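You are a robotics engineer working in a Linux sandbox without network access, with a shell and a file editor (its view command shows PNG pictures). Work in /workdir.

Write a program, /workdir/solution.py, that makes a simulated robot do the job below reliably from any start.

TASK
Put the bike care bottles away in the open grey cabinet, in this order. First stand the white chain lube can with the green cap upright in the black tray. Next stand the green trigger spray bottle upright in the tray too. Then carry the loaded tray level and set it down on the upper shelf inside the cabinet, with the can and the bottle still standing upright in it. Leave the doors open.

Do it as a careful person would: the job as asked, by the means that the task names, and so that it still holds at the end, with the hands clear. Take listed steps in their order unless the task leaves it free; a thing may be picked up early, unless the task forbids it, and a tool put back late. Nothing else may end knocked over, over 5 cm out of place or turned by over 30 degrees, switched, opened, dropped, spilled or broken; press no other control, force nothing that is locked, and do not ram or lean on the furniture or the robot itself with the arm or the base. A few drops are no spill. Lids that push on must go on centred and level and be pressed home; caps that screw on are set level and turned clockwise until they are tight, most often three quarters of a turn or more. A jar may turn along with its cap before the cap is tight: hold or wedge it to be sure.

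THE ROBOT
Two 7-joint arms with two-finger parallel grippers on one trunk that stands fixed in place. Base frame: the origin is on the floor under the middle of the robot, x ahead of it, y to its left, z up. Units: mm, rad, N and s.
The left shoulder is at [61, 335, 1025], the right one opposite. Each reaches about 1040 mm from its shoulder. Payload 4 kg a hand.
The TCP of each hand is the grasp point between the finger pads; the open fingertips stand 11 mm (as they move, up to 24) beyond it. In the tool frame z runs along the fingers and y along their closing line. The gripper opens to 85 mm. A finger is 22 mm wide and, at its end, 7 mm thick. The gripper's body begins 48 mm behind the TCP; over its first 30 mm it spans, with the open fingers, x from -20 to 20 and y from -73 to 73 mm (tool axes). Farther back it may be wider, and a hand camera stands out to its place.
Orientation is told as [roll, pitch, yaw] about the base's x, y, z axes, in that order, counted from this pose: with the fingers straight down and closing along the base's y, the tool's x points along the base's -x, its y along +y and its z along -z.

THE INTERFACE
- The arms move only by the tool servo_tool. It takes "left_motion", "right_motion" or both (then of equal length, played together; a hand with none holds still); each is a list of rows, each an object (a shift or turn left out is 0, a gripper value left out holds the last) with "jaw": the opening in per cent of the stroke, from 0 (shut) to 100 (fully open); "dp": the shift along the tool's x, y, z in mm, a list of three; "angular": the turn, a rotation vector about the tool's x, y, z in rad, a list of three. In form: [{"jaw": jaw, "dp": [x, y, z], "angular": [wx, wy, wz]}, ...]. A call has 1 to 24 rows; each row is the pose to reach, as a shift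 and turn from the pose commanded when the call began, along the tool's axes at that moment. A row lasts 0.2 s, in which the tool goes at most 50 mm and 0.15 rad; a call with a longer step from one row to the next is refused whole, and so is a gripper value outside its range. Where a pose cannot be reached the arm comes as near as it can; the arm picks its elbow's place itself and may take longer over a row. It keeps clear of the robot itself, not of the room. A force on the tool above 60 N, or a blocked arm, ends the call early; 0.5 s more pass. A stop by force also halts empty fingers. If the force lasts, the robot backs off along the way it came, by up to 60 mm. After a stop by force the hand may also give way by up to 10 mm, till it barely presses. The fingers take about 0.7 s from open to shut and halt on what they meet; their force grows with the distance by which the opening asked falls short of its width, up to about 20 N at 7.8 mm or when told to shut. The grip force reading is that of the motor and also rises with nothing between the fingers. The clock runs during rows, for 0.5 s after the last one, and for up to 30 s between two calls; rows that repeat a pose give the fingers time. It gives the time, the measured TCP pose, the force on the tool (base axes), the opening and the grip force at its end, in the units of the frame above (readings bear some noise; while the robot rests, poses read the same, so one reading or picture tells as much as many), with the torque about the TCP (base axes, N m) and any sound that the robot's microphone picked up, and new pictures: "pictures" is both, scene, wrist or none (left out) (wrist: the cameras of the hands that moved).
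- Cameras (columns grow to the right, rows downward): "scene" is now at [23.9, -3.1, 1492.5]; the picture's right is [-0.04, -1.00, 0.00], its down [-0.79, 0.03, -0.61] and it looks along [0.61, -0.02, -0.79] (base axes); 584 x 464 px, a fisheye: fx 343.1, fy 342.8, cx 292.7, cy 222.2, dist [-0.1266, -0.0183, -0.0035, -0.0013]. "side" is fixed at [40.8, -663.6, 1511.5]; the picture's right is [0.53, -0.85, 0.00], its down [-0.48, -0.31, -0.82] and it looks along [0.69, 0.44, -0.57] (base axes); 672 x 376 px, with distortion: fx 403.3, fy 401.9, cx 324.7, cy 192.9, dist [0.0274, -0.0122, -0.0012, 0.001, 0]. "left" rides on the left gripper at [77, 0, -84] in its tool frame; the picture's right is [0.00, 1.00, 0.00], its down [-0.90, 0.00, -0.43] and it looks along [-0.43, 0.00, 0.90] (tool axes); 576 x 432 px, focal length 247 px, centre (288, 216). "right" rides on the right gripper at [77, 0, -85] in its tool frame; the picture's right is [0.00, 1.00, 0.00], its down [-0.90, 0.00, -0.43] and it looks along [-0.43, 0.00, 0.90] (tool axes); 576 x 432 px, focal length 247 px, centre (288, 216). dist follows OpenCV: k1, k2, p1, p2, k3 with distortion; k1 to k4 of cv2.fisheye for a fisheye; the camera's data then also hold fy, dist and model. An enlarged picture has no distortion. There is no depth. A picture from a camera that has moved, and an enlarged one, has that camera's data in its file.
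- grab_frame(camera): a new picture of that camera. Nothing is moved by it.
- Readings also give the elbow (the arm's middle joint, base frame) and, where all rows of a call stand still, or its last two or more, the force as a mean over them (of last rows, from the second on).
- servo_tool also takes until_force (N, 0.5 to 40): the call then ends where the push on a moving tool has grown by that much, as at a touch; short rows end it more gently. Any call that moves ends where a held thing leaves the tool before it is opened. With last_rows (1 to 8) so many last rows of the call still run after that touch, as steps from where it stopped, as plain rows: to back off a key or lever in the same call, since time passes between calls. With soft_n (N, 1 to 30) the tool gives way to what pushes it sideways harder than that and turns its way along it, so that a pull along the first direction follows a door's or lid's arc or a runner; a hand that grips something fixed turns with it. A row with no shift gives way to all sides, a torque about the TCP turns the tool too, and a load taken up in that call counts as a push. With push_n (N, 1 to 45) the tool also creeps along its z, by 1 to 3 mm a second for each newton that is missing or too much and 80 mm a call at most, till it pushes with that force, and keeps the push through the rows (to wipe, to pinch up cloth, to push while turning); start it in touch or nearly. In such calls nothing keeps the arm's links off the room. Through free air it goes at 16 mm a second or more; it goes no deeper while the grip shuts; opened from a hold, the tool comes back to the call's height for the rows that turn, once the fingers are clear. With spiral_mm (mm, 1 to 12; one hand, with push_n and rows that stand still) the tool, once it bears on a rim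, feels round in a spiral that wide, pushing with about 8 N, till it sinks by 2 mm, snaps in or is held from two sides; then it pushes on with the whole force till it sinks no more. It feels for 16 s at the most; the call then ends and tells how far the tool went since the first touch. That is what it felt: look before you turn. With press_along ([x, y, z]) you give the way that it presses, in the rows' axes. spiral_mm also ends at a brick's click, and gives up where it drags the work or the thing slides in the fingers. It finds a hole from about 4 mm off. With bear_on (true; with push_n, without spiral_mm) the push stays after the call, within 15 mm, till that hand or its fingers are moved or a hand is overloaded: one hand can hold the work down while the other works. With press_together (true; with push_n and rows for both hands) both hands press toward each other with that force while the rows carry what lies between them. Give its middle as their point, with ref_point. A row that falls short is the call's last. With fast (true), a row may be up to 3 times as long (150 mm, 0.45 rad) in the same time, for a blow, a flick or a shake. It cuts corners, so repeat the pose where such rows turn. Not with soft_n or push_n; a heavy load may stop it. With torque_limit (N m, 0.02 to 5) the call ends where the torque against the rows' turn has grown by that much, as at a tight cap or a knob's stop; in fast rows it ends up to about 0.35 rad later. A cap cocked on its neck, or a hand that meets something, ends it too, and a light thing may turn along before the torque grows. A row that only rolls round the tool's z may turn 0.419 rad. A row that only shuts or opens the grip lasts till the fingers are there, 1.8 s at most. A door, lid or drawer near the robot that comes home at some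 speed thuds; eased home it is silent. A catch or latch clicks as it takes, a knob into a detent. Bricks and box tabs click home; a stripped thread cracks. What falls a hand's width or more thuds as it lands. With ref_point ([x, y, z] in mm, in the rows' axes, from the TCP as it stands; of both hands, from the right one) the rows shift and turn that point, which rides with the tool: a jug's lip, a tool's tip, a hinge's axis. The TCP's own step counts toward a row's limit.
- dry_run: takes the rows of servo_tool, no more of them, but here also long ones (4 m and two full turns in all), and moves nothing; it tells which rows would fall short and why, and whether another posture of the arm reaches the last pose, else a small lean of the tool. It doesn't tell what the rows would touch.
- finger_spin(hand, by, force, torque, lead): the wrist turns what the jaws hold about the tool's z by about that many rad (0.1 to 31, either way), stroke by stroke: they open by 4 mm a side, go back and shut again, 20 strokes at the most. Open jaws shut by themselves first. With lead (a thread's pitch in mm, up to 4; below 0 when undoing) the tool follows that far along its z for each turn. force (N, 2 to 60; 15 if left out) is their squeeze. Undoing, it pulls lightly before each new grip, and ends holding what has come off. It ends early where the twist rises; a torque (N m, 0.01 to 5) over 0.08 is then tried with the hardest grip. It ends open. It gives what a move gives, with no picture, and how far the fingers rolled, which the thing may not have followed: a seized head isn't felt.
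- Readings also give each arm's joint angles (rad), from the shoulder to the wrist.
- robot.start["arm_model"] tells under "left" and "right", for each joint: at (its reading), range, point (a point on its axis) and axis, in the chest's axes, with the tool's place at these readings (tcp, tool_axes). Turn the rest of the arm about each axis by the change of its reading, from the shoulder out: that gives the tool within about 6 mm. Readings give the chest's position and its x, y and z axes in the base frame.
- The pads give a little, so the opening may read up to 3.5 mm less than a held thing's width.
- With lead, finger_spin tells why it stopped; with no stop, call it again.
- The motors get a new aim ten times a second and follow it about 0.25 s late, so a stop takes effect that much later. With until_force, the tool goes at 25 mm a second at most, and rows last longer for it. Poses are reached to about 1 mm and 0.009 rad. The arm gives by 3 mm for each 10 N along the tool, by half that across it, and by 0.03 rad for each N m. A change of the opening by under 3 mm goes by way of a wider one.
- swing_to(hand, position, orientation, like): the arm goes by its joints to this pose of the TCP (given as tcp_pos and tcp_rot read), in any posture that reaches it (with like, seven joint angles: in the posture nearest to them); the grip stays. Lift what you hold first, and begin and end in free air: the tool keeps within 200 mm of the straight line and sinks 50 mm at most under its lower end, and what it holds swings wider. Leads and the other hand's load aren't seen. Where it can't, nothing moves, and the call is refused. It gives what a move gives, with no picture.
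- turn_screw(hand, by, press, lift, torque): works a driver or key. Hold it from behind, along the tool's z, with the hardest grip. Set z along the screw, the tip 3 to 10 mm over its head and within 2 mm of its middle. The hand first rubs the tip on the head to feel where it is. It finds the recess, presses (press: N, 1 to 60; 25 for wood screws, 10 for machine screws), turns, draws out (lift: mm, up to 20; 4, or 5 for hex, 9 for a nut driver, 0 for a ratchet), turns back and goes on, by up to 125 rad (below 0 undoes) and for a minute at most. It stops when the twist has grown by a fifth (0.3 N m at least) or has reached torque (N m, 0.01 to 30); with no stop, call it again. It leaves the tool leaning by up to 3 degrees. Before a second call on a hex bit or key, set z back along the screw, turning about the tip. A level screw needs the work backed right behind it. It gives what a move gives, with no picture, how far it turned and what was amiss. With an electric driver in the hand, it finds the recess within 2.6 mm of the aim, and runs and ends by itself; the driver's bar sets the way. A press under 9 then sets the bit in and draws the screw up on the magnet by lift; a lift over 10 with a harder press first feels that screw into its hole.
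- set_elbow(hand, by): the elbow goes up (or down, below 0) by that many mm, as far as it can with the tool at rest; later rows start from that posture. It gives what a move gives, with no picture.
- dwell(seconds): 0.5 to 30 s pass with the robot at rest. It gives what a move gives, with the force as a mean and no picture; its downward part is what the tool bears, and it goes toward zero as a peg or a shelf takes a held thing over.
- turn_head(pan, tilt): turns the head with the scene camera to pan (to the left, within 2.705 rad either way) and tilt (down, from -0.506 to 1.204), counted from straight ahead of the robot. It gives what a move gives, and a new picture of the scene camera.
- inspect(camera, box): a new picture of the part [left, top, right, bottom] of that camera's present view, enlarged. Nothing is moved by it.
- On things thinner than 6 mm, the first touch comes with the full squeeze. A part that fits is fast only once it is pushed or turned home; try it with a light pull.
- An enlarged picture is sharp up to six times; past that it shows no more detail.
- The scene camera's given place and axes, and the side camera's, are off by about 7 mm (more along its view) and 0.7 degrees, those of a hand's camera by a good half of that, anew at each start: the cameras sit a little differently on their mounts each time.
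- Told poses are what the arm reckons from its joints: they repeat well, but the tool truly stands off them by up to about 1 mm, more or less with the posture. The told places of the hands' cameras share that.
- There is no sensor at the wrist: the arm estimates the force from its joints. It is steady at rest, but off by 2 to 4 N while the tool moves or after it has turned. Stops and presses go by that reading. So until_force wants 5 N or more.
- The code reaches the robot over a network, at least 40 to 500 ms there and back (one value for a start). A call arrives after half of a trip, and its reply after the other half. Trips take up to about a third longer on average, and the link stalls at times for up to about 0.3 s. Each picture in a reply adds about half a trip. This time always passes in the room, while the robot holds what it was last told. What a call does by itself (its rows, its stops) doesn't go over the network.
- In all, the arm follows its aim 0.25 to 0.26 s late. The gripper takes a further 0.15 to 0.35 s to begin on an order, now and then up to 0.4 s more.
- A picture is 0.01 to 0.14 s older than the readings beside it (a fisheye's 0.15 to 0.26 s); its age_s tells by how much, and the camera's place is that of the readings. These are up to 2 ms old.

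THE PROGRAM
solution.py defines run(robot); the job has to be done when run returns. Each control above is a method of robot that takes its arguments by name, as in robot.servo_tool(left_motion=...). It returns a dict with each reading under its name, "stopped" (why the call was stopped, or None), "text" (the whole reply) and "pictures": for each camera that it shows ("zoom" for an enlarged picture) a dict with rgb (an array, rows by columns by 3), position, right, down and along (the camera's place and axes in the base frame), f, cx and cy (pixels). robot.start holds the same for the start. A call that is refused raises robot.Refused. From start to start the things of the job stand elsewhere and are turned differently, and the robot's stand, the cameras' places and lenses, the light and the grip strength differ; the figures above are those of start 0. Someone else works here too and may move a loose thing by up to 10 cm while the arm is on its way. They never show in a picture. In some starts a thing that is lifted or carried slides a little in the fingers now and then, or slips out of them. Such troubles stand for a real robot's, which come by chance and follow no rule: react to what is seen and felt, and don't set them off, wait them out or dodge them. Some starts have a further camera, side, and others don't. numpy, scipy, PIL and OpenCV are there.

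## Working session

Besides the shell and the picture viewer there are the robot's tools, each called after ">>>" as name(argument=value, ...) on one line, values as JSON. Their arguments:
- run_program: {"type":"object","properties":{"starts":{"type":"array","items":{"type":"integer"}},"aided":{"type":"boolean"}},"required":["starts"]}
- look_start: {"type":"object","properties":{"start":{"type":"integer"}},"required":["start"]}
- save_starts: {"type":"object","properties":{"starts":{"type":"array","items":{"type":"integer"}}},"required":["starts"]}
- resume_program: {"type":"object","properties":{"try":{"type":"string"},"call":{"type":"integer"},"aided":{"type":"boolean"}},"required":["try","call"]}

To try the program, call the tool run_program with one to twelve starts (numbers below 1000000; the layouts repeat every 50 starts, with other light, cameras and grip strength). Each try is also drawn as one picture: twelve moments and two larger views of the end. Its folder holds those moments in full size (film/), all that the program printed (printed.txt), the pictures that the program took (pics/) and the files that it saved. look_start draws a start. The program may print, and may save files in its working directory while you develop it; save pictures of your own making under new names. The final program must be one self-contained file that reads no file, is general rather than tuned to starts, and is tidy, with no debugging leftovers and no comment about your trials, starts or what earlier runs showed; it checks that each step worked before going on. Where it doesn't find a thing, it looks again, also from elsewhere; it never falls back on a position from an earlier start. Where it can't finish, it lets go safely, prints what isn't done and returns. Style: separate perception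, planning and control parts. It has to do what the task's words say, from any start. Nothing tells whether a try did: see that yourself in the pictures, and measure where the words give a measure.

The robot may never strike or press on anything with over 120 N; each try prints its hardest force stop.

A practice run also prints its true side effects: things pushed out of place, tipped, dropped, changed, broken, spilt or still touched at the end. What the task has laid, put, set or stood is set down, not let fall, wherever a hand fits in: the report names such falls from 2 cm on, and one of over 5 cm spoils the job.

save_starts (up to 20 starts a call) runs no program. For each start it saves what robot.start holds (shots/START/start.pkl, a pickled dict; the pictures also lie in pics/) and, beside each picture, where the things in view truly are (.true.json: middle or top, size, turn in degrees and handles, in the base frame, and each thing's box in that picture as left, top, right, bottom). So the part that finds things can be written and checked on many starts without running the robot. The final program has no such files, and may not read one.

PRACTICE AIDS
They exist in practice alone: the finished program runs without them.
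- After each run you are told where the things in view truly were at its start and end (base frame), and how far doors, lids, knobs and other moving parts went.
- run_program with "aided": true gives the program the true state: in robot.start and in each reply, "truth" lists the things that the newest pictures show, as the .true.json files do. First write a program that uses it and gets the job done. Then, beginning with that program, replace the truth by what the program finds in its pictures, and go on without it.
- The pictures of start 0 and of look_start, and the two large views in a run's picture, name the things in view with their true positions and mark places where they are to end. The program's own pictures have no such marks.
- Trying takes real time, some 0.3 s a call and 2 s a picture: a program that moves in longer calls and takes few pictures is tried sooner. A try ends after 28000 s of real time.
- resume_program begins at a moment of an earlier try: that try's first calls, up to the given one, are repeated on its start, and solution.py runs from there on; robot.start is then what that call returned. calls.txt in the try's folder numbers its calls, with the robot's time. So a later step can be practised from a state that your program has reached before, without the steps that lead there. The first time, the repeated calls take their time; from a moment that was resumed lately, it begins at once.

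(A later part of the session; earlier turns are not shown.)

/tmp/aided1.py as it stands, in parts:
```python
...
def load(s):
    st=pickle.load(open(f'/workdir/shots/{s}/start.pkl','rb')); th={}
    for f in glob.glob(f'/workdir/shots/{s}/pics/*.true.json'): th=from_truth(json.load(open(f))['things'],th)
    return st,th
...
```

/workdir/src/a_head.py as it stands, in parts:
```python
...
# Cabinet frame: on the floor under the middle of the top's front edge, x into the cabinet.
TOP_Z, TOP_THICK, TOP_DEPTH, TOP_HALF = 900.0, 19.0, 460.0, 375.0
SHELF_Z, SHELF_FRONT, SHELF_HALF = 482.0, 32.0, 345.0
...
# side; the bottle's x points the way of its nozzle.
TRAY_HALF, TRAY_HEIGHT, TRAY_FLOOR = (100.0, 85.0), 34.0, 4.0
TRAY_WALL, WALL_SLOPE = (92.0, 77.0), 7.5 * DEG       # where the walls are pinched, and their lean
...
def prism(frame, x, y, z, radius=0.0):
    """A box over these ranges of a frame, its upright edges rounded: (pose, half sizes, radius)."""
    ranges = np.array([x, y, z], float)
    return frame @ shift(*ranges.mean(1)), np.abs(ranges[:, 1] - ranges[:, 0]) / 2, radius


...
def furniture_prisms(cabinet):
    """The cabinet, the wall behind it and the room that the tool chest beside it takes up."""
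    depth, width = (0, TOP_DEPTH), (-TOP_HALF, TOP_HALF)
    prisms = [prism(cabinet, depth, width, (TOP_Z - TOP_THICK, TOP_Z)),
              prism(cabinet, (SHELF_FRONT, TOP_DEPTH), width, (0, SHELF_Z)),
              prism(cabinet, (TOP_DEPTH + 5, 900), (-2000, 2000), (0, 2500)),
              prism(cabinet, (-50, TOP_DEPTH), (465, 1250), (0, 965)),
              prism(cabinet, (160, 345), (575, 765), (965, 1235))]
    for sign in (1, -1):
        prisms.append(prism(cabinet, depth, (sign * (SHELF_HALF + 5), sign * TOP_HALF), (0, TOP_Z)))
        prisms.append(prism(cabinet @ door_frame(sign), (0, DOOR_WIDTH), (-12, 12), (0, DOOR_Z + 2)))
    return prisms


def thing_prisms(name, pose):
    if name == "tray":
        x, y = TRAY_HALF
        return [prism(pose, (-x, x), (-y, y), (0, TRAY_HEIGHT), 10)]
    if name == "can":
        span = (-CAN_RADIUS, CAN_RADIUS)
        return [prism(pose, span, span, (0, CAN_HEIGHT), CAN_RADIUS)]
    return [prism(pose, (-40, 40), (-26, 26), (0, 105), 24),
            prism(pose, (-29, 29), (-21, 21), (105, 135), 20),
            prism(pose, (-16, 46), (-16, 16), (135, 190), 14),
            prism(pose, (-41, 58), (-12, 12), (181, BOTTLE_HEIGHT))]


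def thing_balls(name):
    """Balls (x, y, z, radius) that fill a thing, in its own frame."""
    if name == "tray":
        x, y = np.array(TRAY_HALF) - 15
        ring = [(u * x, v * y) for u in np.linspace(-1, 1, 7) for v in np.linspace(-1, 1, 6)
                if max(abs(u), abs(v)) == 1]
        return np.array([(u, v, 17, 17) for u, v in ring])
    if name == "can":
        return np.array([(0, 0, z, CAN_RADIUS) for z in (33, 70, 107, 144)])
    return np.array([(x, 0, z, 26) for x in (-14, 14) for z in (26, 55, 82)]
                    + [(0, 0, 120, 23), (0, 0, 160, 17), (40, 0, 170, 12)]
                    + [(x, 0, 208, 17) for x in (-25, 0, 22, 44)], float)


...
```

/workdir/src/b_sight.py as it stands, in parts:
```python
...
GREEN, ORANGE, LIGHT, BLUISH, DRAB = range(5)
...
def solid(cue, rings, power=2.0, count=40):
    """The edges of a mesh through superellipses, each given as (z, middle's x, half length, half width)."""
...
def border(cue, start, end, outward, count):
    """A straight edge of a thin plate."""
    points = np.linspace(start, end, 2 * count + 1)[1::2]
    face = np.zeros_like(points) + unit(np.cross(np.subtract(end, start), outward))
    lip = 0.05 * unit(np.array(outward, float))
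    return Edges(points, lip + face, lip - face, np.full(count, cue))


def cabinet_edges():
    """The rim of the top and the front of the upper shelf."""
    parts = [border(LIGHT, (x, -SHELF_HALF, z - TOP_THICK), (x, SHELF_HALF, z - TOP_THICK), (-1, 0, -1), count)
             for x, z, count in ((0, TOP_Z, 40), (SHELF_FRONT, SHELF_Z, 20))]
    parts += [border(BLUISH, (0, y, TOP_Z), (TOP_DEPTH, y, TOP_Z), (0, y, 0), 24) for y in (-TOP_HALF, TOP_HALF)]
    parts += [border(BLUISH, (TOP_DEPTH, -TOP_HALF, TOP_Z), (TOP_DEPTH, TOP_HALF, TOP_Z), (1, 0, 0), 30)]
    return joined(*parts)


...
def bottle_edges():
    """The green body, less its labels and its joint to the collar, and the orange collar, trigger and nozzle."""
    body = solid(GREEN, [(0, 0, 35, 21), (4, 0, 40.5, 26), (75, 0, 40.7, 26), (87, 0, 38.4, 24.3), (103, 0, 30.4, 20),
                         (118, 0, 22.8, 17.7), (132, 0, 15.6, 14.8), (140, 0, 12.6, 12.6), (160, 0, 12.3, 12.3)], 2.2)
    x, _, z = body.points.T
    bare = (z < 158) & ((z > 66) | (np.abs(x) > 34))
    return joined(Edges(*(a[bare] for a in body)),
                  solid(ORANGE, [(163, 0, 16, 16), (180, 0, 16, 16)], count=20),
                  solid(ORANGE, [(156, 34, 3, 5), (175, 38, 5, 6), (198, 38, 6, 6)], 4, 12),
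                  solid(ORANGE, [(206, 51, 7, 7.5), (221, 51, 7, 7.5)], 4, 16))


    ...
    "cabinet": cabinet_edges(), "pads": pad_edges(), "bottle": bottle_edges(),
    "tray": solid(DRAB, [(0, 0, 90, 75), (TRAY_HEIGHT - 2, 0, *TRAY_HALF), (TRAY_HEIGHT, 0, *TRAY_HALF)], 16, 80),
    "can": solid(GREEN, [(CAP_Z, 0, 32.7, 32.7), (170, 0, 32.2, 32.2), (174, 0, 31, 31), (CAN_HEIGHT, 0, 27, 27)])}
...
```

```bash
cd /workdir && cat dev/tr.py dev/truthsight.py dev/replay.py build.sh mont.py; ls; ls runs 2>/dev/null | tail -30
```

```text
import pickle,time,sys,json,glob
np.set_printoptions(precision=2,suppress=True,linewidth=200)
def from_truth(tl,things=None):
    things=dict(things or {})
    for t in tl:
        n=t['name']
        if n=='top garage cabinet shelf': things['cabinet']=placed(*t['top'][:2],0,(t['yaw']+90)*DEG)@shift(-239)
        elif 'foot_top_z' not in t: continue
        elif n=='chain lube can': things['can']=placed(*t['centre'][:2],t['foot_top_z'][0],0)
        elif n=='gear tray': things['tray']=placed(*t['centre'][:2],t['foot_top_z'][0],wrapped((t['yaw']+90)*DEG,np.pi))
        elif n=='bike cleaner bottle': things['bottle']=placed(*t['centre'][:2],t['foot_top_z'][0],t['yaw']*DEG+np.pi)@shift(-8.5)
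    return things
def load(s):
    st=pickle.load(open(f'/workdir/shots/{s}/start.pkl','rb')); th={}
    for f in glob.glob(f'/workdir/shots/{s}/pics/*.true.json'): th=from_truth(json.load(open(f))['things'],th)
    return st,th
def desc(T,C=np.eye(4)):
    T=inverse(C)@T; return '(%.1f %.1f %.1f %.1f)'%(*origin(T),yaw_of(T)/DEG)
RECORD=True
class Sight:
    def __init__(self,driver):
        self.driver=driver; self.things={}; self.clutter=[]; self.rec=[]; self.aim=None
        self.last=from_truth(driver.robot.start['truth']); call=driver.call; self.heldnow=(); self.hands=[]
        def spy(control,**k):
            r=call(control,**k); now=from_truth(r.get('truth') or [],self.last)
            for n in WEIGHT:
                if n in now and n in self.last and length(origin(now[n])-origin(self.last[n]))>12 and n not in self.heldnow and max(r[s+'_finger_force'] for s in SIDES)<8:
                    print('  MOVED',n,desc(self.last[n]),desc(now[n]),control,'t',r['t'],'hand dist before',[int(length(p-origin(self.last[n]))) for p in self.hands],'after',[int(length(origin(driver.pose(s))-origin(self.last[n]))) for s in SIDES])
            self.last=now; self.hands=[origin(driver.pose(s)) for s in SIDES]
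            return r
        driver.call=spy
    def find_cabinet(self):
        self.things['cabinet']=self.last['cabinet']
    def find_clutter(self):
        C=self.things['cabinet']
        self.clutter=[prism(C@shift(288,-100),(-48,48),(-48,48),(482,510),48),prism(C@shift(240,130),(-58,58),(-70,70),(482,600),58)]
    def aim_head(self,attempt):
        if self.aim==attempt: return
        self.aim=attempt; m=origin(self.things['cabinet']@shift(200))
        self.wide=self.driver.call('turn_head',pan=float(np.arctan2(m[1],m[0])),tilt=0.8)['pictures']['scene']
    def look(self,sides,held=()):
        d=self.driver; C=self.things['cabinet']; pics={}
        ns=BASE; uv=ns['proj'](self.wide,carried(C,[(x,y,z) for x in(-30,460) for y in(-400,400) for z in(900,1130)]+[(20,0,470)]))
        lo,hi=uv.min(0),uv.max(0); c=(lo+hi)/2; h=(hi-lo).max()/2
        box=[int(c[0]-h),int(max(0,c[1]-h)),int(c[0]+h),int(c[1]+h)]
        tr=[]
        r=d.call('inspect',camera='scene',box=box); pics['scene']=r['pictures']['zoom']; tr+=r.get('truth') or []
        for s in sides: r=d.call('grab_frame',camera=s); pics[s]=r['pictures'][s]; tr+=r.get('truth') or []
        guess=dict(self.things); new=from_truth(tr,self.things); new['cabinet']=C
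        if 'can' in guess: new['can']=from_parts(origin(new['can']),turn('z',yaw_of(guess['can']))[:3,:3])
        if 'tray' in guess and held and abs(wrapped(yaw_of(new['tray'])-yaw_of(guess['tray'])))>np.pi/2: new['tray']=new['tray']@turn('z',np.pi)
        for n in held:
            e=origin(guess[n])-origin(new[n])
            if length(e)>3: print('  slid',n,e)
        self.things.update(new)
        self.rec.append(dict(pics=pics,truth=tr,guess=guess,held=list(held),box=box,wide=self.wide if len(self.rec)==0 else None,readings={k:v for k,v in d.readings.items() if k not in('pictures','text','truth')}))
        pickle.dump(self.rec[-1],open('look%03d.pkl'%len(self.rec),'wb'))
        return []
BASE={}
exec('''
import numpy as np
def proj(p,X):
    X=np.array(X,float).reshape(-1,3)-p['position']; c=X@np.array([p['right'],p['down'],p['along']]).T
    r=np.hypot(c[:,0],c[:,1])+1e-9; t=np.arctan2(r,c[:,2]); k=p['dist']; td=t*(1+k[0]*t**2+k[1]*t**4+k[2]*t**6+k[3]*t**8); n=c[:,:2]*(td/r)[:,None]
    return n*[p['f'],p.get('fy',p['f'])]+[p['cx'],p['cy']]
''',BASE)
import sys,os; sys.path.insert(0,'/workdir')
from mont import mont
for f in ('src/a_head.py','dev/tr.py','src/b_sight.py','src/c_plan.py','src/d_control.py'): exec(compile(open('/workdir/'+f).read(),f,'exec'))
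class FakeRobot: pass
def driver_for(start):
    r=FakeRobot(); r.start=load(start%50)[0]; return Driver(r)
def prime(S,start):
    st=S.driver.robot.start; S.views={c:View(c,st['pictures'][c],S.mounts) for c in SIDES}
    for h in SIDES: S.search_pads(h)
def overlay(S,cam,scale=1,names=None,reach=3):
    v=S.views[cam]; im=cv2.resize(np.clip(v.rgb,0,255).astype(np.uint8),None,fx=scale,fy=scale,interpolation=cv2.INTER_CUBIC)
    outs=[o for n in (names or S.things) for w,o in S.outlines(n,S.things[n]) if w is v]
    if cam in S.open_sides(): outs.append(v.outline(EDGES['pads'],S.driver.pose(cam)))
    for o in outs:
        if not len(o.cues): continue
        a=v.agreement(o,2.0)[0]
        for p,s in zip(o.pixels,a): cv2.circle(im,tuple(np.round(((p+.5)*scale-.5)*16).astype(int)),int(16*min(scale*.6,1.4)),(0,255,255) if s>.5 else (255,0,255),-1,cv2.LINE_AA,4)
    return im
def err(n,T,Tt):
    e=origin(T)-origin(Tt); a=wrapped(yaw_of(T)-yaw_of(Tt),np.pi if n=='tray' else 2*np.pi)/DEG
    return np.r_[e,0 if n=='can' else a]
def replay(d,show=(),verbose=True,forget=False,last=999):
    start=int(d.rstrip('/').split('start')[-1]); D=driver_for(start); S=Sight(D); prime(S,start); truth={}; rng=np.random.default_rng(0); out=[]
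    for f in sorted(glob.glob(f'/workdir/runs/{d}/look*.pkl'))[:last]:
        r=pickle.load(open(f,'rb')); D.readings.update(r['readings']); k=int(f[-7:-4])
        truth=from_truth(r['truth'],truth)
        if k==1: S.things['cabinet']=S.known['cabinet']=truth['cabinet']@placed(*rng.normal(0,8,2),0,rng.normal(0,.01))
        for n in WEIGHT:
            if n in r['guess'] and (n in r['held'] or n in prev_held or truth[n][2,3]<600): S.things[n]=r['guess'][n]@placed(*rng.normal(0,1.5,2),0,rng.normal(0,.02))
            if n in prev_held if k>1 else 0:
                if n not in r['held']: S.things[n]=truth[n]@placed(*rng.normal(0,2,2),0,rng.normal(0,.02))
            if forget and n not in r['held'] and truth[n][2,3]>600: S.things.pop(n,None)
        prev_held=r['held']
        t=time.time(); miss=S.digest(r['pics'],r['held']); dt=time.time()-t
        E={n:err(n,S.things[n],truth[n]) for n in S.things}; sup={n:S.support(n) for n in S.things}
        out.append((k,r['held'],E,sup))
        if verbose: print('%3d %s %.1fs'%(k,''.join(c[0] for c in r['pics']).ljust(3),dt),*['%s%s %5.1f %5.1f %5.1f %5.1f %.2f|'%(n[:3],'*' if n in r['held'] else ' ',*E[n],sup[n]) for n in ('cabinet',*WEIGHT) if n in E],miss or '')
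        if k in show: mont([overlay(S,c,1.5) for c in S.views],2,'/workdir/v/o%d.png'%k)
    return S,out
if __name__=='__main__':
    S,_=replay(sys.argv[1],[int(a) for a in sys.argv[2:]])
    for c in CAMERAS: e=pose_error(np.eye(4),S.mounts[c]); print(c,e[:3],e[3:]/DEG)
#!/bin/bash
# usage: build.sh out parts...
out=$1; shift; : > $out; first=1
for f in "$@"; do [ $first = 1 ] || printf '\n\n' >> $out; first=0; cat $f >> $out; done
import sys,pickle,numpy as np,cv2
def mont(ims,cols,out,scale=1):
    h=max(i.shape[0] for i in ims); w=max(i.shape[1] for i in ims)
    rows=(len(ims)+cols-1)//cols
    M=np.zeros((rows*h,cols*w,3),np.uint8)
    for k,i in enumerate(ims):
        M[k//cols*h:k//cols*h+i.shape[0],k%cols*w:k%cols*w+i.shape[1]]=i
    if scale!=1: M=cv2.resize(M,None,fx=scale,fy=scale,interpolation=cv2.INTER_AREA if scale<1 else cv2.INTER_CUBIC)
    cv2.imwrite(out,M[:,:,::-1])
if __name__=='__main__':
    cam=sys.argv[1]; ims=[]
    for s in sys.argv[3:]:
        st=pickle.load(open(f'shots/{s}/start.pkl','rb'))
        im=st['pictures'][cam]['rgb'].copy()
        cv2.putText(im,s,(5,25),0,0.9,(255,255,0),2)
        ims.append(im)
    mont(ims,3,sys.argv[2])
build.sh
dev
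mont.py
pics
runs
shots
solution.py
src
start0
summ.py
v
004_start0
005_start0
006_start22
007_start22
008_start3
009_start3
010_start3
011_start0
011_start3
012_start3
013_start1
013_start2
014_start1
015_start1
016_start12
016_start16
016_start31
016_start37
016_start8
```

```bash
cd /workdir && export OMP_NUM_THREADS=1 OPENBLAS_NUM_THREADS=1 && python - <<'E'
import re
s=open('src/b_sight.py').read()
s=s.replace('''    parts += [border(BLUISH, (0, y, TOP_Z), (TOP_DEPTH, y, TOP_Z), (0, y, 0), 24) for y in (-TOP_HALF, TOP_HALF)]''','''    parts += [border(BLUISH, (0, y, TOP_Z), (TOP_DEPTH, y, TOP_Z), (0, y, 0), 24) for y in (-TOP_HALF, TOP_HALF)]''')
s=s.replace("solid(ORANGE, [(156, 34, 3, 5), (175, 38, 5, 6), (198, 38, 6, 6)], 4, 12)","solid(ORANGE, [(156, 36.5, 3, 5), (164, 43, 4, 6), (180, 41, 5, 6), (195, 38, 6, 6)], 4, 12)")
s=s.replace('''solid(DRAB, [(0, 0, 90, 75), (TRAY_HEIGHT - 2, 0, *TRAY_HALF), (TRAY_HEIGHT, 0, *TRAY_HALF)], 16, 80)''','''solid(DRAB, [(0, 0, 90.5, 75.5), (TRAY_HEIGHT - 2, 0, *TRAY_HALF), (TRAY_HEIGHT, 0, *TRAY_HALF)], 16, 80)''')
open('src/b_sight.py','w').write(s)
s=open('src/a_head.py').read()
s=s.replace("TRAY_HALF, TRAY_HEIGHT, TRAY_FLOOR = (100.0, 85.0)","TRAY_HALF, TRAY_HEIGHT, TRAY_FLOOR = (101.0, 86.0)")
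s=s.replace("prism(pose, (-16, 46), (-16, 16), (135, 190), 14)","prism(pose, (-16, 48), (-16, 16), (135, 190), 14)")
s=s.replace("(40, 0, 170, 12)","(41, 0, 170, 12)")
s=s.replace("900.0, 19.0, 460.0, 375.0","900.0, 19.0, 450.0, 375.0")
s=s.replace("prism(cabinet, (TOP_DEPTH + 5, 900)","prism(cabinet, (TOP_DEPTH + 15, 900)")
open('src/a_head.py','w').write(s)
E
cat /tmp/c1.py; cat /tmp/c2.py; python dev/replay.py 016_start16 1 5
```

```text
exec(open('/workdir/dev/replay.py').read().split("if __name__")[0])
STANDING_ERROR=(.5,.5,.5,.003,.003,.008); CABINET_ERROR=(.4,.4,.3,1e-4,1e-4,.001); CABINET_DRIFT=(0,)*6
R=[]
for d in ['013_start1','013_start2','016_start12','016_start37','016_start16','016_start31','016_start8']:
    start=int(d.split('start')[-1]); D=driver_for(start); S=Sight(D); prime(S,start); truth={}; SURE=-1
    for f in sorted(glob.glob(f'/workdir/runs/{d}/look*.pkl')):
        r=pickle.load(open(f,'rb')); D.readings.update(r['readings']); k=int(f[-7:-4])
        truth=from_truth(r['truth'],truth); S.things.update(truth)
        if k==1: S.known['cabinet']=truth['cabinet']
        S.digest(r['pics'],r['held'])
        if k<3: continue
        for n in S.things:
            for v,o in S.outlines(n,S.things[n]):
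                if not len(o.cues): continue
                dd,c=v.edge_offsets(o,5); loc=carried(inverse(S.things[n]),o.points)
                R.append((n,np.c_[loc,dd/o.scale,c,o.scale,o.cues,np.full(len(c),CAMERAS.index(v.camera))]))
    print(d,*[(c,pose_error(np.eye(4),S.mounts[c])*[1,1,1,57,57,57]) for c in CAMERAS],flush=True)
pickle.dump(R,open('/tmp/R.pkl','wb'))
import pickle,numpy as np
np.set_printoptions(precision=1,suppress=True,linewidth=200)
R=pickle.load(open('/tmp/R.pkl','rb'))
def st(a): 
    g=a[a[:,4]>.7]
    return '%5.1f/%.1f(%3d%%)'%(np.median(g[:,3]),np.subtract(*np.percentile(g[:,3],[84,16]))/2,100*len(g)/len(a)) if len(g)>15 else ' '*15
A={n:np.vstack([a for m,a in R if m==n]) for n in('cabinet','tray','can','bottle')}
a=A['cabinet']
for nm,m in dict(front=(a[:,0]<1)&(a[:,2]>800),back=a[:,0]>459,left=a[:,1]>374,right=a[:,1]<-374,shelf=a[:,2]<800).items():
    print(nm.ljust(6),*[st(a[m&(a[:,7]==c)]) for c in range(3)])
for n,zs in(('tray',[-1,1,20,31,33,35]),('can',[129,131,150,169,172,175,177]),('bottle',[-1,1,5,20,40,60,74,82,90,98,106,114,122,130,138,146,155,163])):
    a=A[n]; a=a[a[:,6]!=1]; print(n,'far: along x, diag, along y | near')
    ang=np.degrees(np.arctan2(np.abs(a[:,1])*(1.5 if n=='bottle' else 1.18 if n=='tray' else 1),np.abs(a[:,0])))
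    for z0,z1 in zip(zs,zs[1:]):
        m=(a[:,2]>z0)&(a[:,2]<=z1)
        print('%4d'%z0,'%4d'%z1,*[st(a[m&(ang>=l)&(ang<h)&sc]) for sc in(a[:,5]<.8,a[:,5]>=.8) for l,h in (((0,38),(38,52),(52,91)) if n=='tray' else ((0,25),(25,65),(65,91)))])

a=A['bottle']; a=a[(a[:,6]==1)]
for nm,m,c in (('collar',a[:,0]<20,0),('trig',(a[:,0]>20)&(a[:,2]<200),38),('noz',a[:,2]>200,51)):
    b=a[m&(a[:,5]>.6)]
    for z in np.unique((b[:,2]//8)):
        q=b[b[:,2]//8==z]; c=(q[:,0].max()+q[:,0].min())/2; w=(q[:,0].max()-q[:,0].min())/2
        print(nm,z*8,'back',st(q[q[:,0]<c-.7*w]),'side',st(q[np.abs(q[:,0]-c)<=.7*w]),'front',st(q[q[:,0]>c+.7*w]))
  1 slr 7.7s cab   -0.3  -0.3  -0.1  -0.2 0.90| can    0.5  -3.2  -0.1   0.0 0.93| bot   -2.9  -1.6   0.7   0.1 0.84| tra   -0.0  -2.2  -0.6   0.5 0.96| 
  2 sl  0.2s cab    0.9  -1.9  -0.3  -0.1 0.90| can    2.4  -3.7  -0.4   0.0 0.89| bot   -1.1  -2.8   0.5   0.2 0.79| tra    0.6  -4.5  -0.1   0.9 0.90| 
  3 sl  0.2s cab    0.9  -2.1  -0.3  -0.1 0.92| can    4.1  -3.8  -0.4   0.0 0.77| bot    0.2  -3.5   0.2   0.4 0.82| tra   -0.1  -3.9   0.6   0.7 0.86| 
  4 sl  0.4s cab    1.0  -2.0  -0.4  -0.1 0.89| can  147.7 -556.4  -0.4   0.0 0.36| bot    0.1  -4.7   0.2  -1.6 0.67| tra   -0.8  -2.2   0.8   0.5 0.90| ['can']
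  5 sl  0.4s cab    0.9  -2.0  -0.4  -0.1 0.87| can  147.3 -555.6  -0.4   0.0 0.37| bot    0.0  -4.4   0.2  -1.4 0.67| tra*  -1.5  -1.4   2.6  -0.2 0.87| ['can']
  6 sl  0.4s cab    1.1  -2.2  -0.4  -0.1 0.90| can  147.8 -555.2  -0.4   0.0 0.37| bot    0.4  -4.6   0.2  -1.2 0.66| tra*   1.4  -1.7   1.8  -0.7 0.81| ['can']
  7 sl  0.4s cab    1.3  -2.2  -0.4  -0.0 0.90| can  148.0 -555.8  -0.4   0.0 0.37| bot    0.7  -4.5   0.1  -1.3 0.68| tra*  -0.3  -0.5   2.3  -1.5 0.80| ['can']
  8 slr 0.5s cab    1.2  -1.9  -0.5  -0.0 0.91| can    2.0  -4.0  -0.5   0.0 0.92| bot   -0.8  -2.3   0.9   0.1 0.83| tra    0.3  -2.3  -0.2   0.4 0.97| 
  9 sl  0.2s cab    0.9  -1.7  -0.5  -0.0 0.87| can    0.8  -3.0  -0.5   0.0 0.95| bot   -0.4  -2.7   1.0  -0.1 0.81| tra    0.4  -1.3  -0.5   0.3 0.97| 
 10 sl  0.2s cab    1.0  -1.8  -0.5  -0.0 0.85| can    1.1  -2.3  -0.6   0.0 0.95| bot    0.3  -2.1   0.8   0.6 0.82| tra    2.3  -1.4  -1.1   0.3 0.93| 
 11 sl  0.2s cab    0.9  -1.7  -0.5  -0.0 0.84| can    0.6  -2.1  -0.4   0.0 0.95| bot    0.0  -2.1   1.1   0.4 0.77| tra    2.0  -1.5  -1.3  -0.0 0.78| 
 12 sl  0.3s cab    0.9  -1.4  -0.5  -0.0 0.90| can*  -0.3   0.9   0.1   0.0 0.93| bot   -0.1  -1.4   1.3   0.5 0.77| tra    0.8  -1.1  -1.1   0.0 0.93| 
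 13 sl  0.3s cab    0.9  -1.4  -0.5  -0.0 0.73| can*   0.6  -1.2   0.4   0.0 0.93| bot   -0.7  -1.0   1.1   0.7 0.76| tra    0.9  -0.9  -1.0  -0.2 0.93| 
 14 sl  0.2s cab    0.9  -1.4  -0.5   0.0 0.77| can*  -0.1  -0.5   0.2   0.0 0.91| bot   -0.1  -1.3   0.8   0.4 0.78| tra    1.9  -0.5  -1.2  -0.6 0.87| 
 15 sl  0.2s cab    0.9  -1.3  -0.5   0.0 0.76| can*  -1.1   0.6   0.6   0.0 0.92| bot   -0.6  -0.5   1.0   1.3 0.76| tra    2.0  -0.5  -1.6  -0.2 0.86| 
 16 slr 0.2s cab    0.9  -1.1  -0.5   0.0 0.91| can    1.3  -1.2  -0.3   0.0 0.96| bot    0.1  -1.2   0.9   0.2 0.84| tra    0.4  -0.7  -1.1   0.3 0.97| 
 17 sr  0.2s cab    0.7  -1.0  -0.5  -0.0 0.90| can    2.3  -1.2  -0.6   0.0 0.91| bot   -1.1  -1.2   0.2   0.8 0.72| tra    0.6  -0.9  -0.8   0.2 0.93| 
 18 sr  0.2s cab    0.6  -0.8  -0.6  -0.0 0.90| can    2.6  -1.2  -0.9   0.0 0.91| bot   -1.5  -0.9  -0.3   0.5 0.76| tra    0.5  -0.4  -0.6  -0.2 0.92| 
 19 sr  0.2s cab    0.4  -0.6  -0.6  -0.0 0.89| can    3.0  -1.3  -1.2   0.0 0.91| bot   -2.1  -0.6  -0.5  -0.1 0.80| tra    0.3  -0.5  -0.3  -0.0 0.93| 
 20 sr  0.2s cab    0.3  -0.5  -0.6  -0.0 0.89| can    3.3  -1.3  -1.5   0.0 0.91| bot*  -0.5  -1.1   0.8  -0.6 0.71| tra   -0.2  -0.6  -0.0   0.2 0.93| 
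 21 sr  0.3s cab    0.3  -0.5  -0.7  -0.0 0.89| can    3.5  -0.9  -1.8   0.0 0.85| bot*  -0.1  -0.2   0.3  -0.4 0.75| tra    0.6  -0.8  -0.2   0.2 0.93| 
 22 sr  0.3s cab    0.4  -0.6  -0.7  -0.0 0.92| can   -0.0   0.8  -2.0   0.0 0.88| bot*  -0.6  -1.4   1.5   0.0 0.59| tra   -0.2   0.0  -0.2   0.6 0.82| 
 23 sr  0.3s cab    0.5  -0.6  -0.8  -0.0 0.91| can    1.4  -0.0  -2.2   0.0 0.89| bot*   1.1  -0.8   0.9   0.1 0.59| tra    0.0   0.5  -0.0   0.4 0.79| 
 24 sr  0.2s cab    0.4  -0.6  -0.8  -0.0 0.90| can    3.1   0.5  -2.3   0.0 0.89| bot*  -1.6  -2.7   0.2   0.9 0.72| tra   -0.8   0.1   0.7  -0.5 0.88| 
 25 slr 0.3s cab    0.3  -0.6  -0.9  -0.0 0.91| can    1.0  -1.2  -1.2   0.0 0.94| bot   -0.2  -0.9   0.3   0.4 0.87| tra   -1.1  -0.3   0.4   0.1 0.97| 
 26 sl  0.2s cab    0.5  -0.7  -0.9  -0.0 0.91| can   -0.6  -1.4  -0.3   0.0 0.89| bot   -0.7  -1.0   0.3   0.6 0.74| tra    0.5  -0.3   0.3   0.3 0.88| 
 27 sl  0.2s cab    0.6  -0.6  -0.9  -0.0 0.89| can   -0.7  -1.1  -0.0   0.0 0.92| bot    0.1  -1.1   0.2   0.4 0.74| tra    1.2   0.2  -0.4   0.3 0.87| 
 28 sl  0.2s cab    0.6  -0.6  -0.9  -0.0 0.90| can   -0.1  -1.1  -0.0   0.0 0.88| bot   -0.6  -0.8   0.5   0.7 0.76| tra    1.1   0.7  -0.4  -0.0 0.86| 
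 29 sr  0.1s cab    0.6  -0.6  -0.9  -0.0 0.88| can    0.3  -0.7  -0.2   0.0 0.85| bot   -0.7  -0.7   0.5   0.7 0.74| tra    0.1  -0.8  -0.4   0.2 0.91| 
 30 sr  0.2s cab    0.6  -0.6  -0.9  -0.0 0.86| can    0.4  -0.9  -0.4   0.0 0.84| bot   -0.5  -1.2   0.5   0.3 0.70| tra    0.7  -1.6  -0.5  -0.0 0.76| 
 31 sr  0.2s cab    0.6  -0.7  -0.9  -0.0 0.85| can    0.5  -1.4  -0.9   0.0 0.85| bot    0.6  -1.5  -0.3   0.4 0.74| tra    0.4  -1.6  -0.4  -0.3 0.77| 
 32 slr 0.5s cab    0.6  -0.6  -0.9  -0.0 0.93| can*   1.9  -2.5  -2.9   0.0 0.83| bot*   0.5  -0.6   0.6   0.1 0.67| tra*   4.4  -0.8  -3.9   0.3 0.85| 
 33 slr 1.9s cab    0.6  -0.7  -0.9  -0.0 0.86| can   -0.4  -2.1  -0.3   0.0 0.42| bot   -0.3  -1.8   0.2  -0.7 0.43| tra    0.9  -1.4  -0.4  -1.2 0.67| 
scene [ 0.21 -8.17 11.38] [ 0.   -0.39 -0.13]
left [1.88 0.28 0.82] [-0.07  0.03  0.2 ]
right [-0.74  0.99  0.34] [-0.22  0.3  -0.19]
```

```bash
cd /workdir && python mont.py scene v/m.png 0 15 16 23 7 41 && python - <<'E'
import pickle
for s in range(50):
    st=pickle.load(open(f'shots/{s}/start.pkl','rb')); print(s,st['head pan, tilt'],[round(v) for v in st['left_tcp_pos']],[round(v) for v in st['right_tcp_pos']],end=' | ')
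print(list(st.keys()))
E
```

```text
0 [-0.04, 0.911] [445, 115, 1126] [363, -282, 1215] | 1 [-0.319, 1.023] [333, 550, 1182] [333, -175, 1215] | 2 [-0.154, 0.916] [338, 166, 1197] [345, -150, 1171] | 3 [-0.286, 0.812] [341, 539, 1164] [338, -164, 1179] | 4 [-0.41, 0.948] [352, 132, 1196] [380, -260, 1148] | 5 [-0.068, 0.412] [474, 564, 1126] [383, -255, 1198] | 6 [-0.089, 0.813] [341, 536, 1127] [326, -188, 1209] | 7 [0.0, 1.056] [373, 55, 1172] [418, -348, 1126] | 8 [-0.546, 1.007] [450, 93, 1127] [353, -295, 1161] | 9 [-0.272, 0.817] [336, 543, 1126] [314, -208, 1241] | 10 [0.08, 0.379] [466, 577, 1126] [444, -315, 1126] | 11 [-0.049, 0.435] [444, 118, 1126] [320, -197, 1199] | 12 [-0.035, 1.002] [451, 88, 1127] [373, -269, 1194] | 13 [-0.305, 0.473] [452, 596, 1127] [365, -281, 1167] | 14 [-0.363, 0.668] [454, 594, 1126] [320, -199, 1201] | 15 [-1.161, 0.949] [458, -43, 1181] [299, -454, 1202] | 16 [0.136, 0.768] [452, 598, 1126] [394, -236, 1178] | 17 [0.009, 0.775] [461, 584, 1126] [319, -200, 1221] | 18 [-0.63, 0.73] [456, 62, 1127] [302, -225, 1246] | 19 [-0.024, 0.492] [364, 95, 1152] [397, -231, 1166] | 20 [-0.386, 0.805] [467, 576, 1126] [398, -229, 1126] | 21 [-0.12, 1.044] [334, 547, 1174] [409, -210, 1172] | 22 [-0.042, 0.972] [455, 595, 1126] [334, -174, 1198] | 23 [-0.159, 0.606] [467, 576, 1126] [398, -231, 1166] | 24 [-0.084, 0.843] [448, 104, 1126] [396, -234, 1169] | 25 [0.155, 0.604] [359, 112, 1211] [414, -199, 1126] | 26 [-0.466, 0.763] [348, 143, 1196] [416, -197, 1127] | 27 [-0.33, 0.805] [317, 568, 1181] [424, -177, 1126] | 28 [0.026, 0.908] [357, 115, 1195] [411, -207, 1126] | 29 [-0.424, 0.85] [342, 537, 1127] [418, -191, 1127] | 30 [-0.115, 1.004] [334, 546, 1127] [391, -241, 1127] | 31 [-0.155, 0.497] [340, 161, 1213] [334, -172, 1184] | 32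 [-0.595, 0.541] [458, 40, 1196] [371, -271, 1208] | 33 [0.005, 0.962] [355, 125, 1194] [393, -238, 1157] | 34 [-0.15, 0.93] [364, 97, 1188] [352, -296, 1176] | 35 [-0.442, 1.035] [473, 563, 1126] [311, -212, 1226] | 36 [-0.391, 0.387] [463, 580, 1126] [395, -236, 1126] | 37 [0.138, 0.78] [440, 133, 1126] [384, -253, 1156] | 38 [-0.171, 0.412] [340, 540, 1210] [379, -260, 1159] | 39 [-0.485, 0.651] [352, 132, 1209] [327, -186, 1191] | 40 [-0.222, 0.789] [354, 125, 1159] [352, -133, 1182] | 41 [-0.234, 1.009] [455, 594, 1126] [369, -275, 1198] | 42 [-0.394, 0.405] [367, 81, 1160] [316, -204, 1243] | 43 [-0.38, 0.661] [366, 87, 1181] [369, -274, 1192] | 44 [-0.099, 0.81] [459, 29, 1154] [311, -212, 1203] | 45 [-0.243, 0.435] [344, 154, 1204] [350, -138, 1159] | 46 [-0.225, 0.747] [420, 190, 1157] [347, -144, 1185] | 47 [-0.468, 0.661] [363, 99, 1155] [311, -212, 1215] | 48 [-0.318, 0.677] [341, 536, 1127] [379, -260, 1181] | 49 [-0.319, 0.461] [340, 537, 1126] [373, -268, 1127] | ['stopped', 'text', 't', 'left_tcp_pos', 'left_tcp_rot', 'left_contact_force', 'left_torque', 'left_grip_width', 'left_finger_force', 'left_joint angles', 'left_elbow', 'right_tcp_pos', 'right_tcp_rot', 'right_contact_force', 'right_torque', 'right_grip_width', 'right_finger_force', 'right_joint angles', 'right_elbow', 'chest position', 'chest axes', 'head pan, tilt', 'pictures', 'arm_model']
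```

View /workdir/v/m.png

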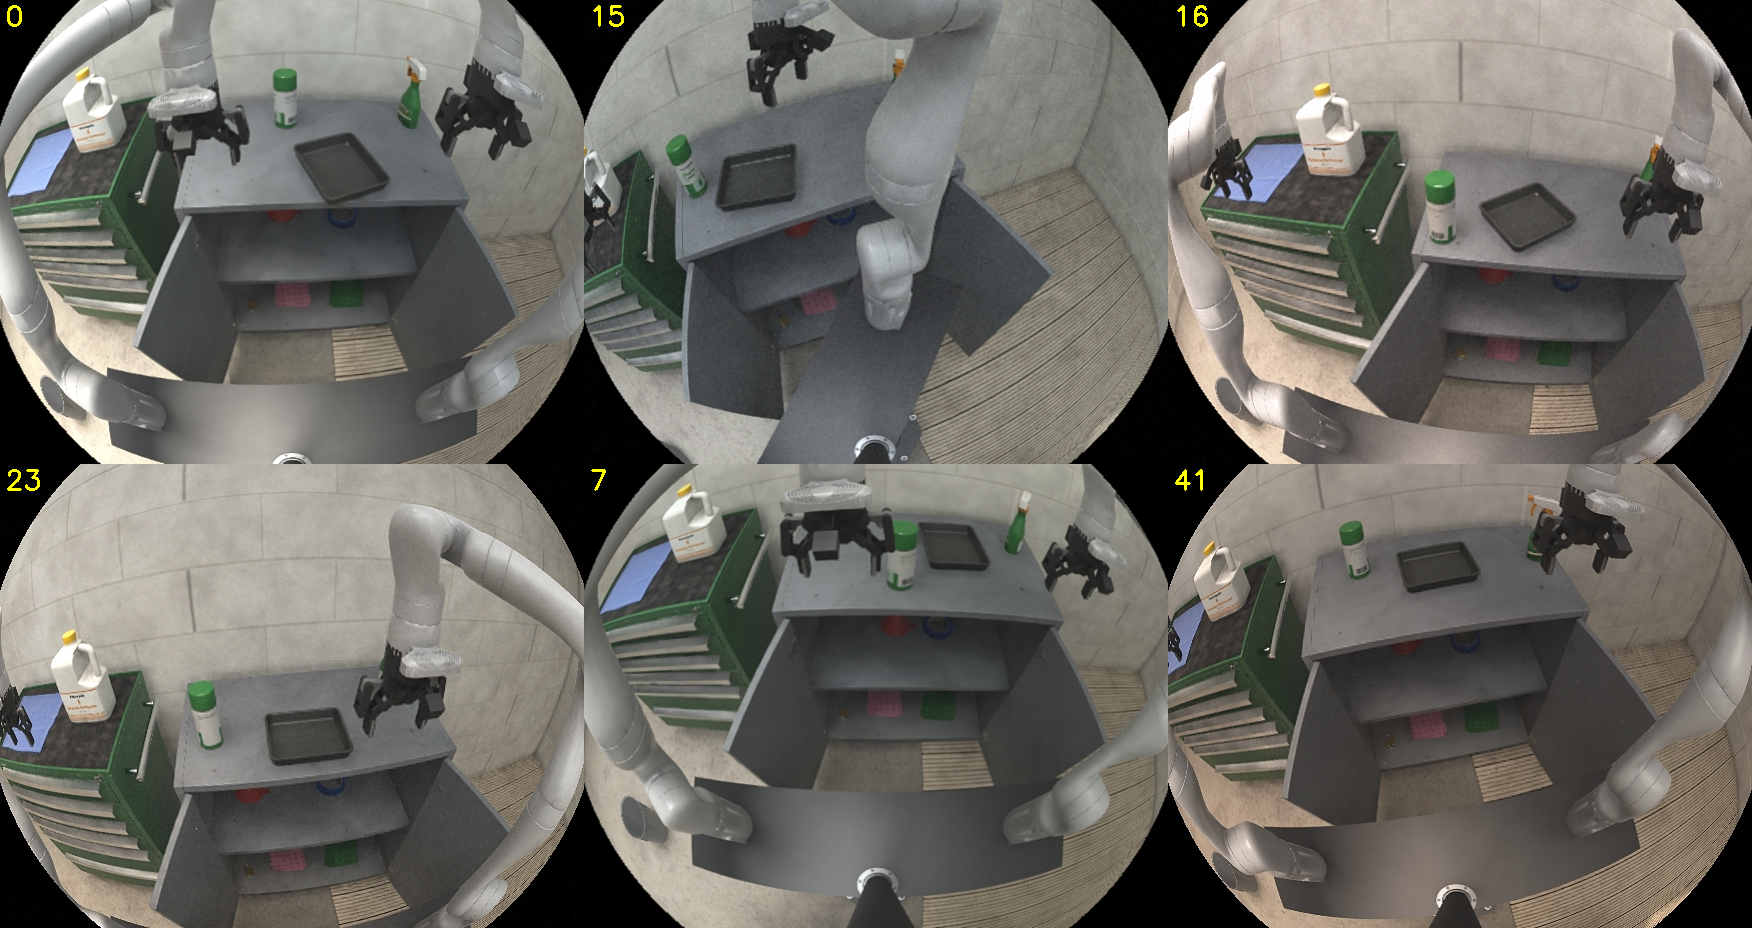

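```bash
cd /workdir && export OMP_NUM_THREADS=1 OPENBLAS_NUM_THREADS=1 && python dev/replay.py 016_start16 32 33 | tail -6; python -c "
import pickle
r=pickle.load(open('runs/016_start16/look032.pkl','rb')); print(r['box'],{k:(v['rgb'].shape,v['f']) for k,v in r['pics'].items()})"
```

```text
 31 sr  0.2s cab    0.6  -0.7  -0.9  -0.0 0.85| can    0.5  -1.4  -0.9   0.0 0.85| bot    0.6  -1.5  -0.3   0.4 0.74| tra    0.4  -1.6  -0.4  -0.3 0.77| 
 32 slr 0.4s cab    0.6  -0.6  -0.9  -0.0 0.93| can*   1.9  -2.5  -2.9   0.0 0.83| bot*   0.5  -0.6   0.6   0.1 0.67| tra*   4.4  -0.8  -3.9   0.3 0.85| 
 33 slr 1.7s cab    0.6  -0.7  -0.9  -0.0 0.86| can   -0.4  -2.1  -0.3   0.0 0.42| bot   -0.3  -1.8   0.2  -0.7 0.43| tra    0.9  -1.4  -0.4  -1.2 0.67| 
scene [ 0.21 -8.17 11.38] [ 0.   -0.39 -0.13]
left [1.88 0.28 0.82] [-0.07  0.03  0.2 ]
right [-0.74  0.99  0.34] [-0.22  0.3  -0.19]
[107, 11, 474, 378] {'scene': ((584, 584, 3), 328.3), 'left': ((432, 576, 3), 246.9), 'right': ((432, 576, 3), 246.9)}
```

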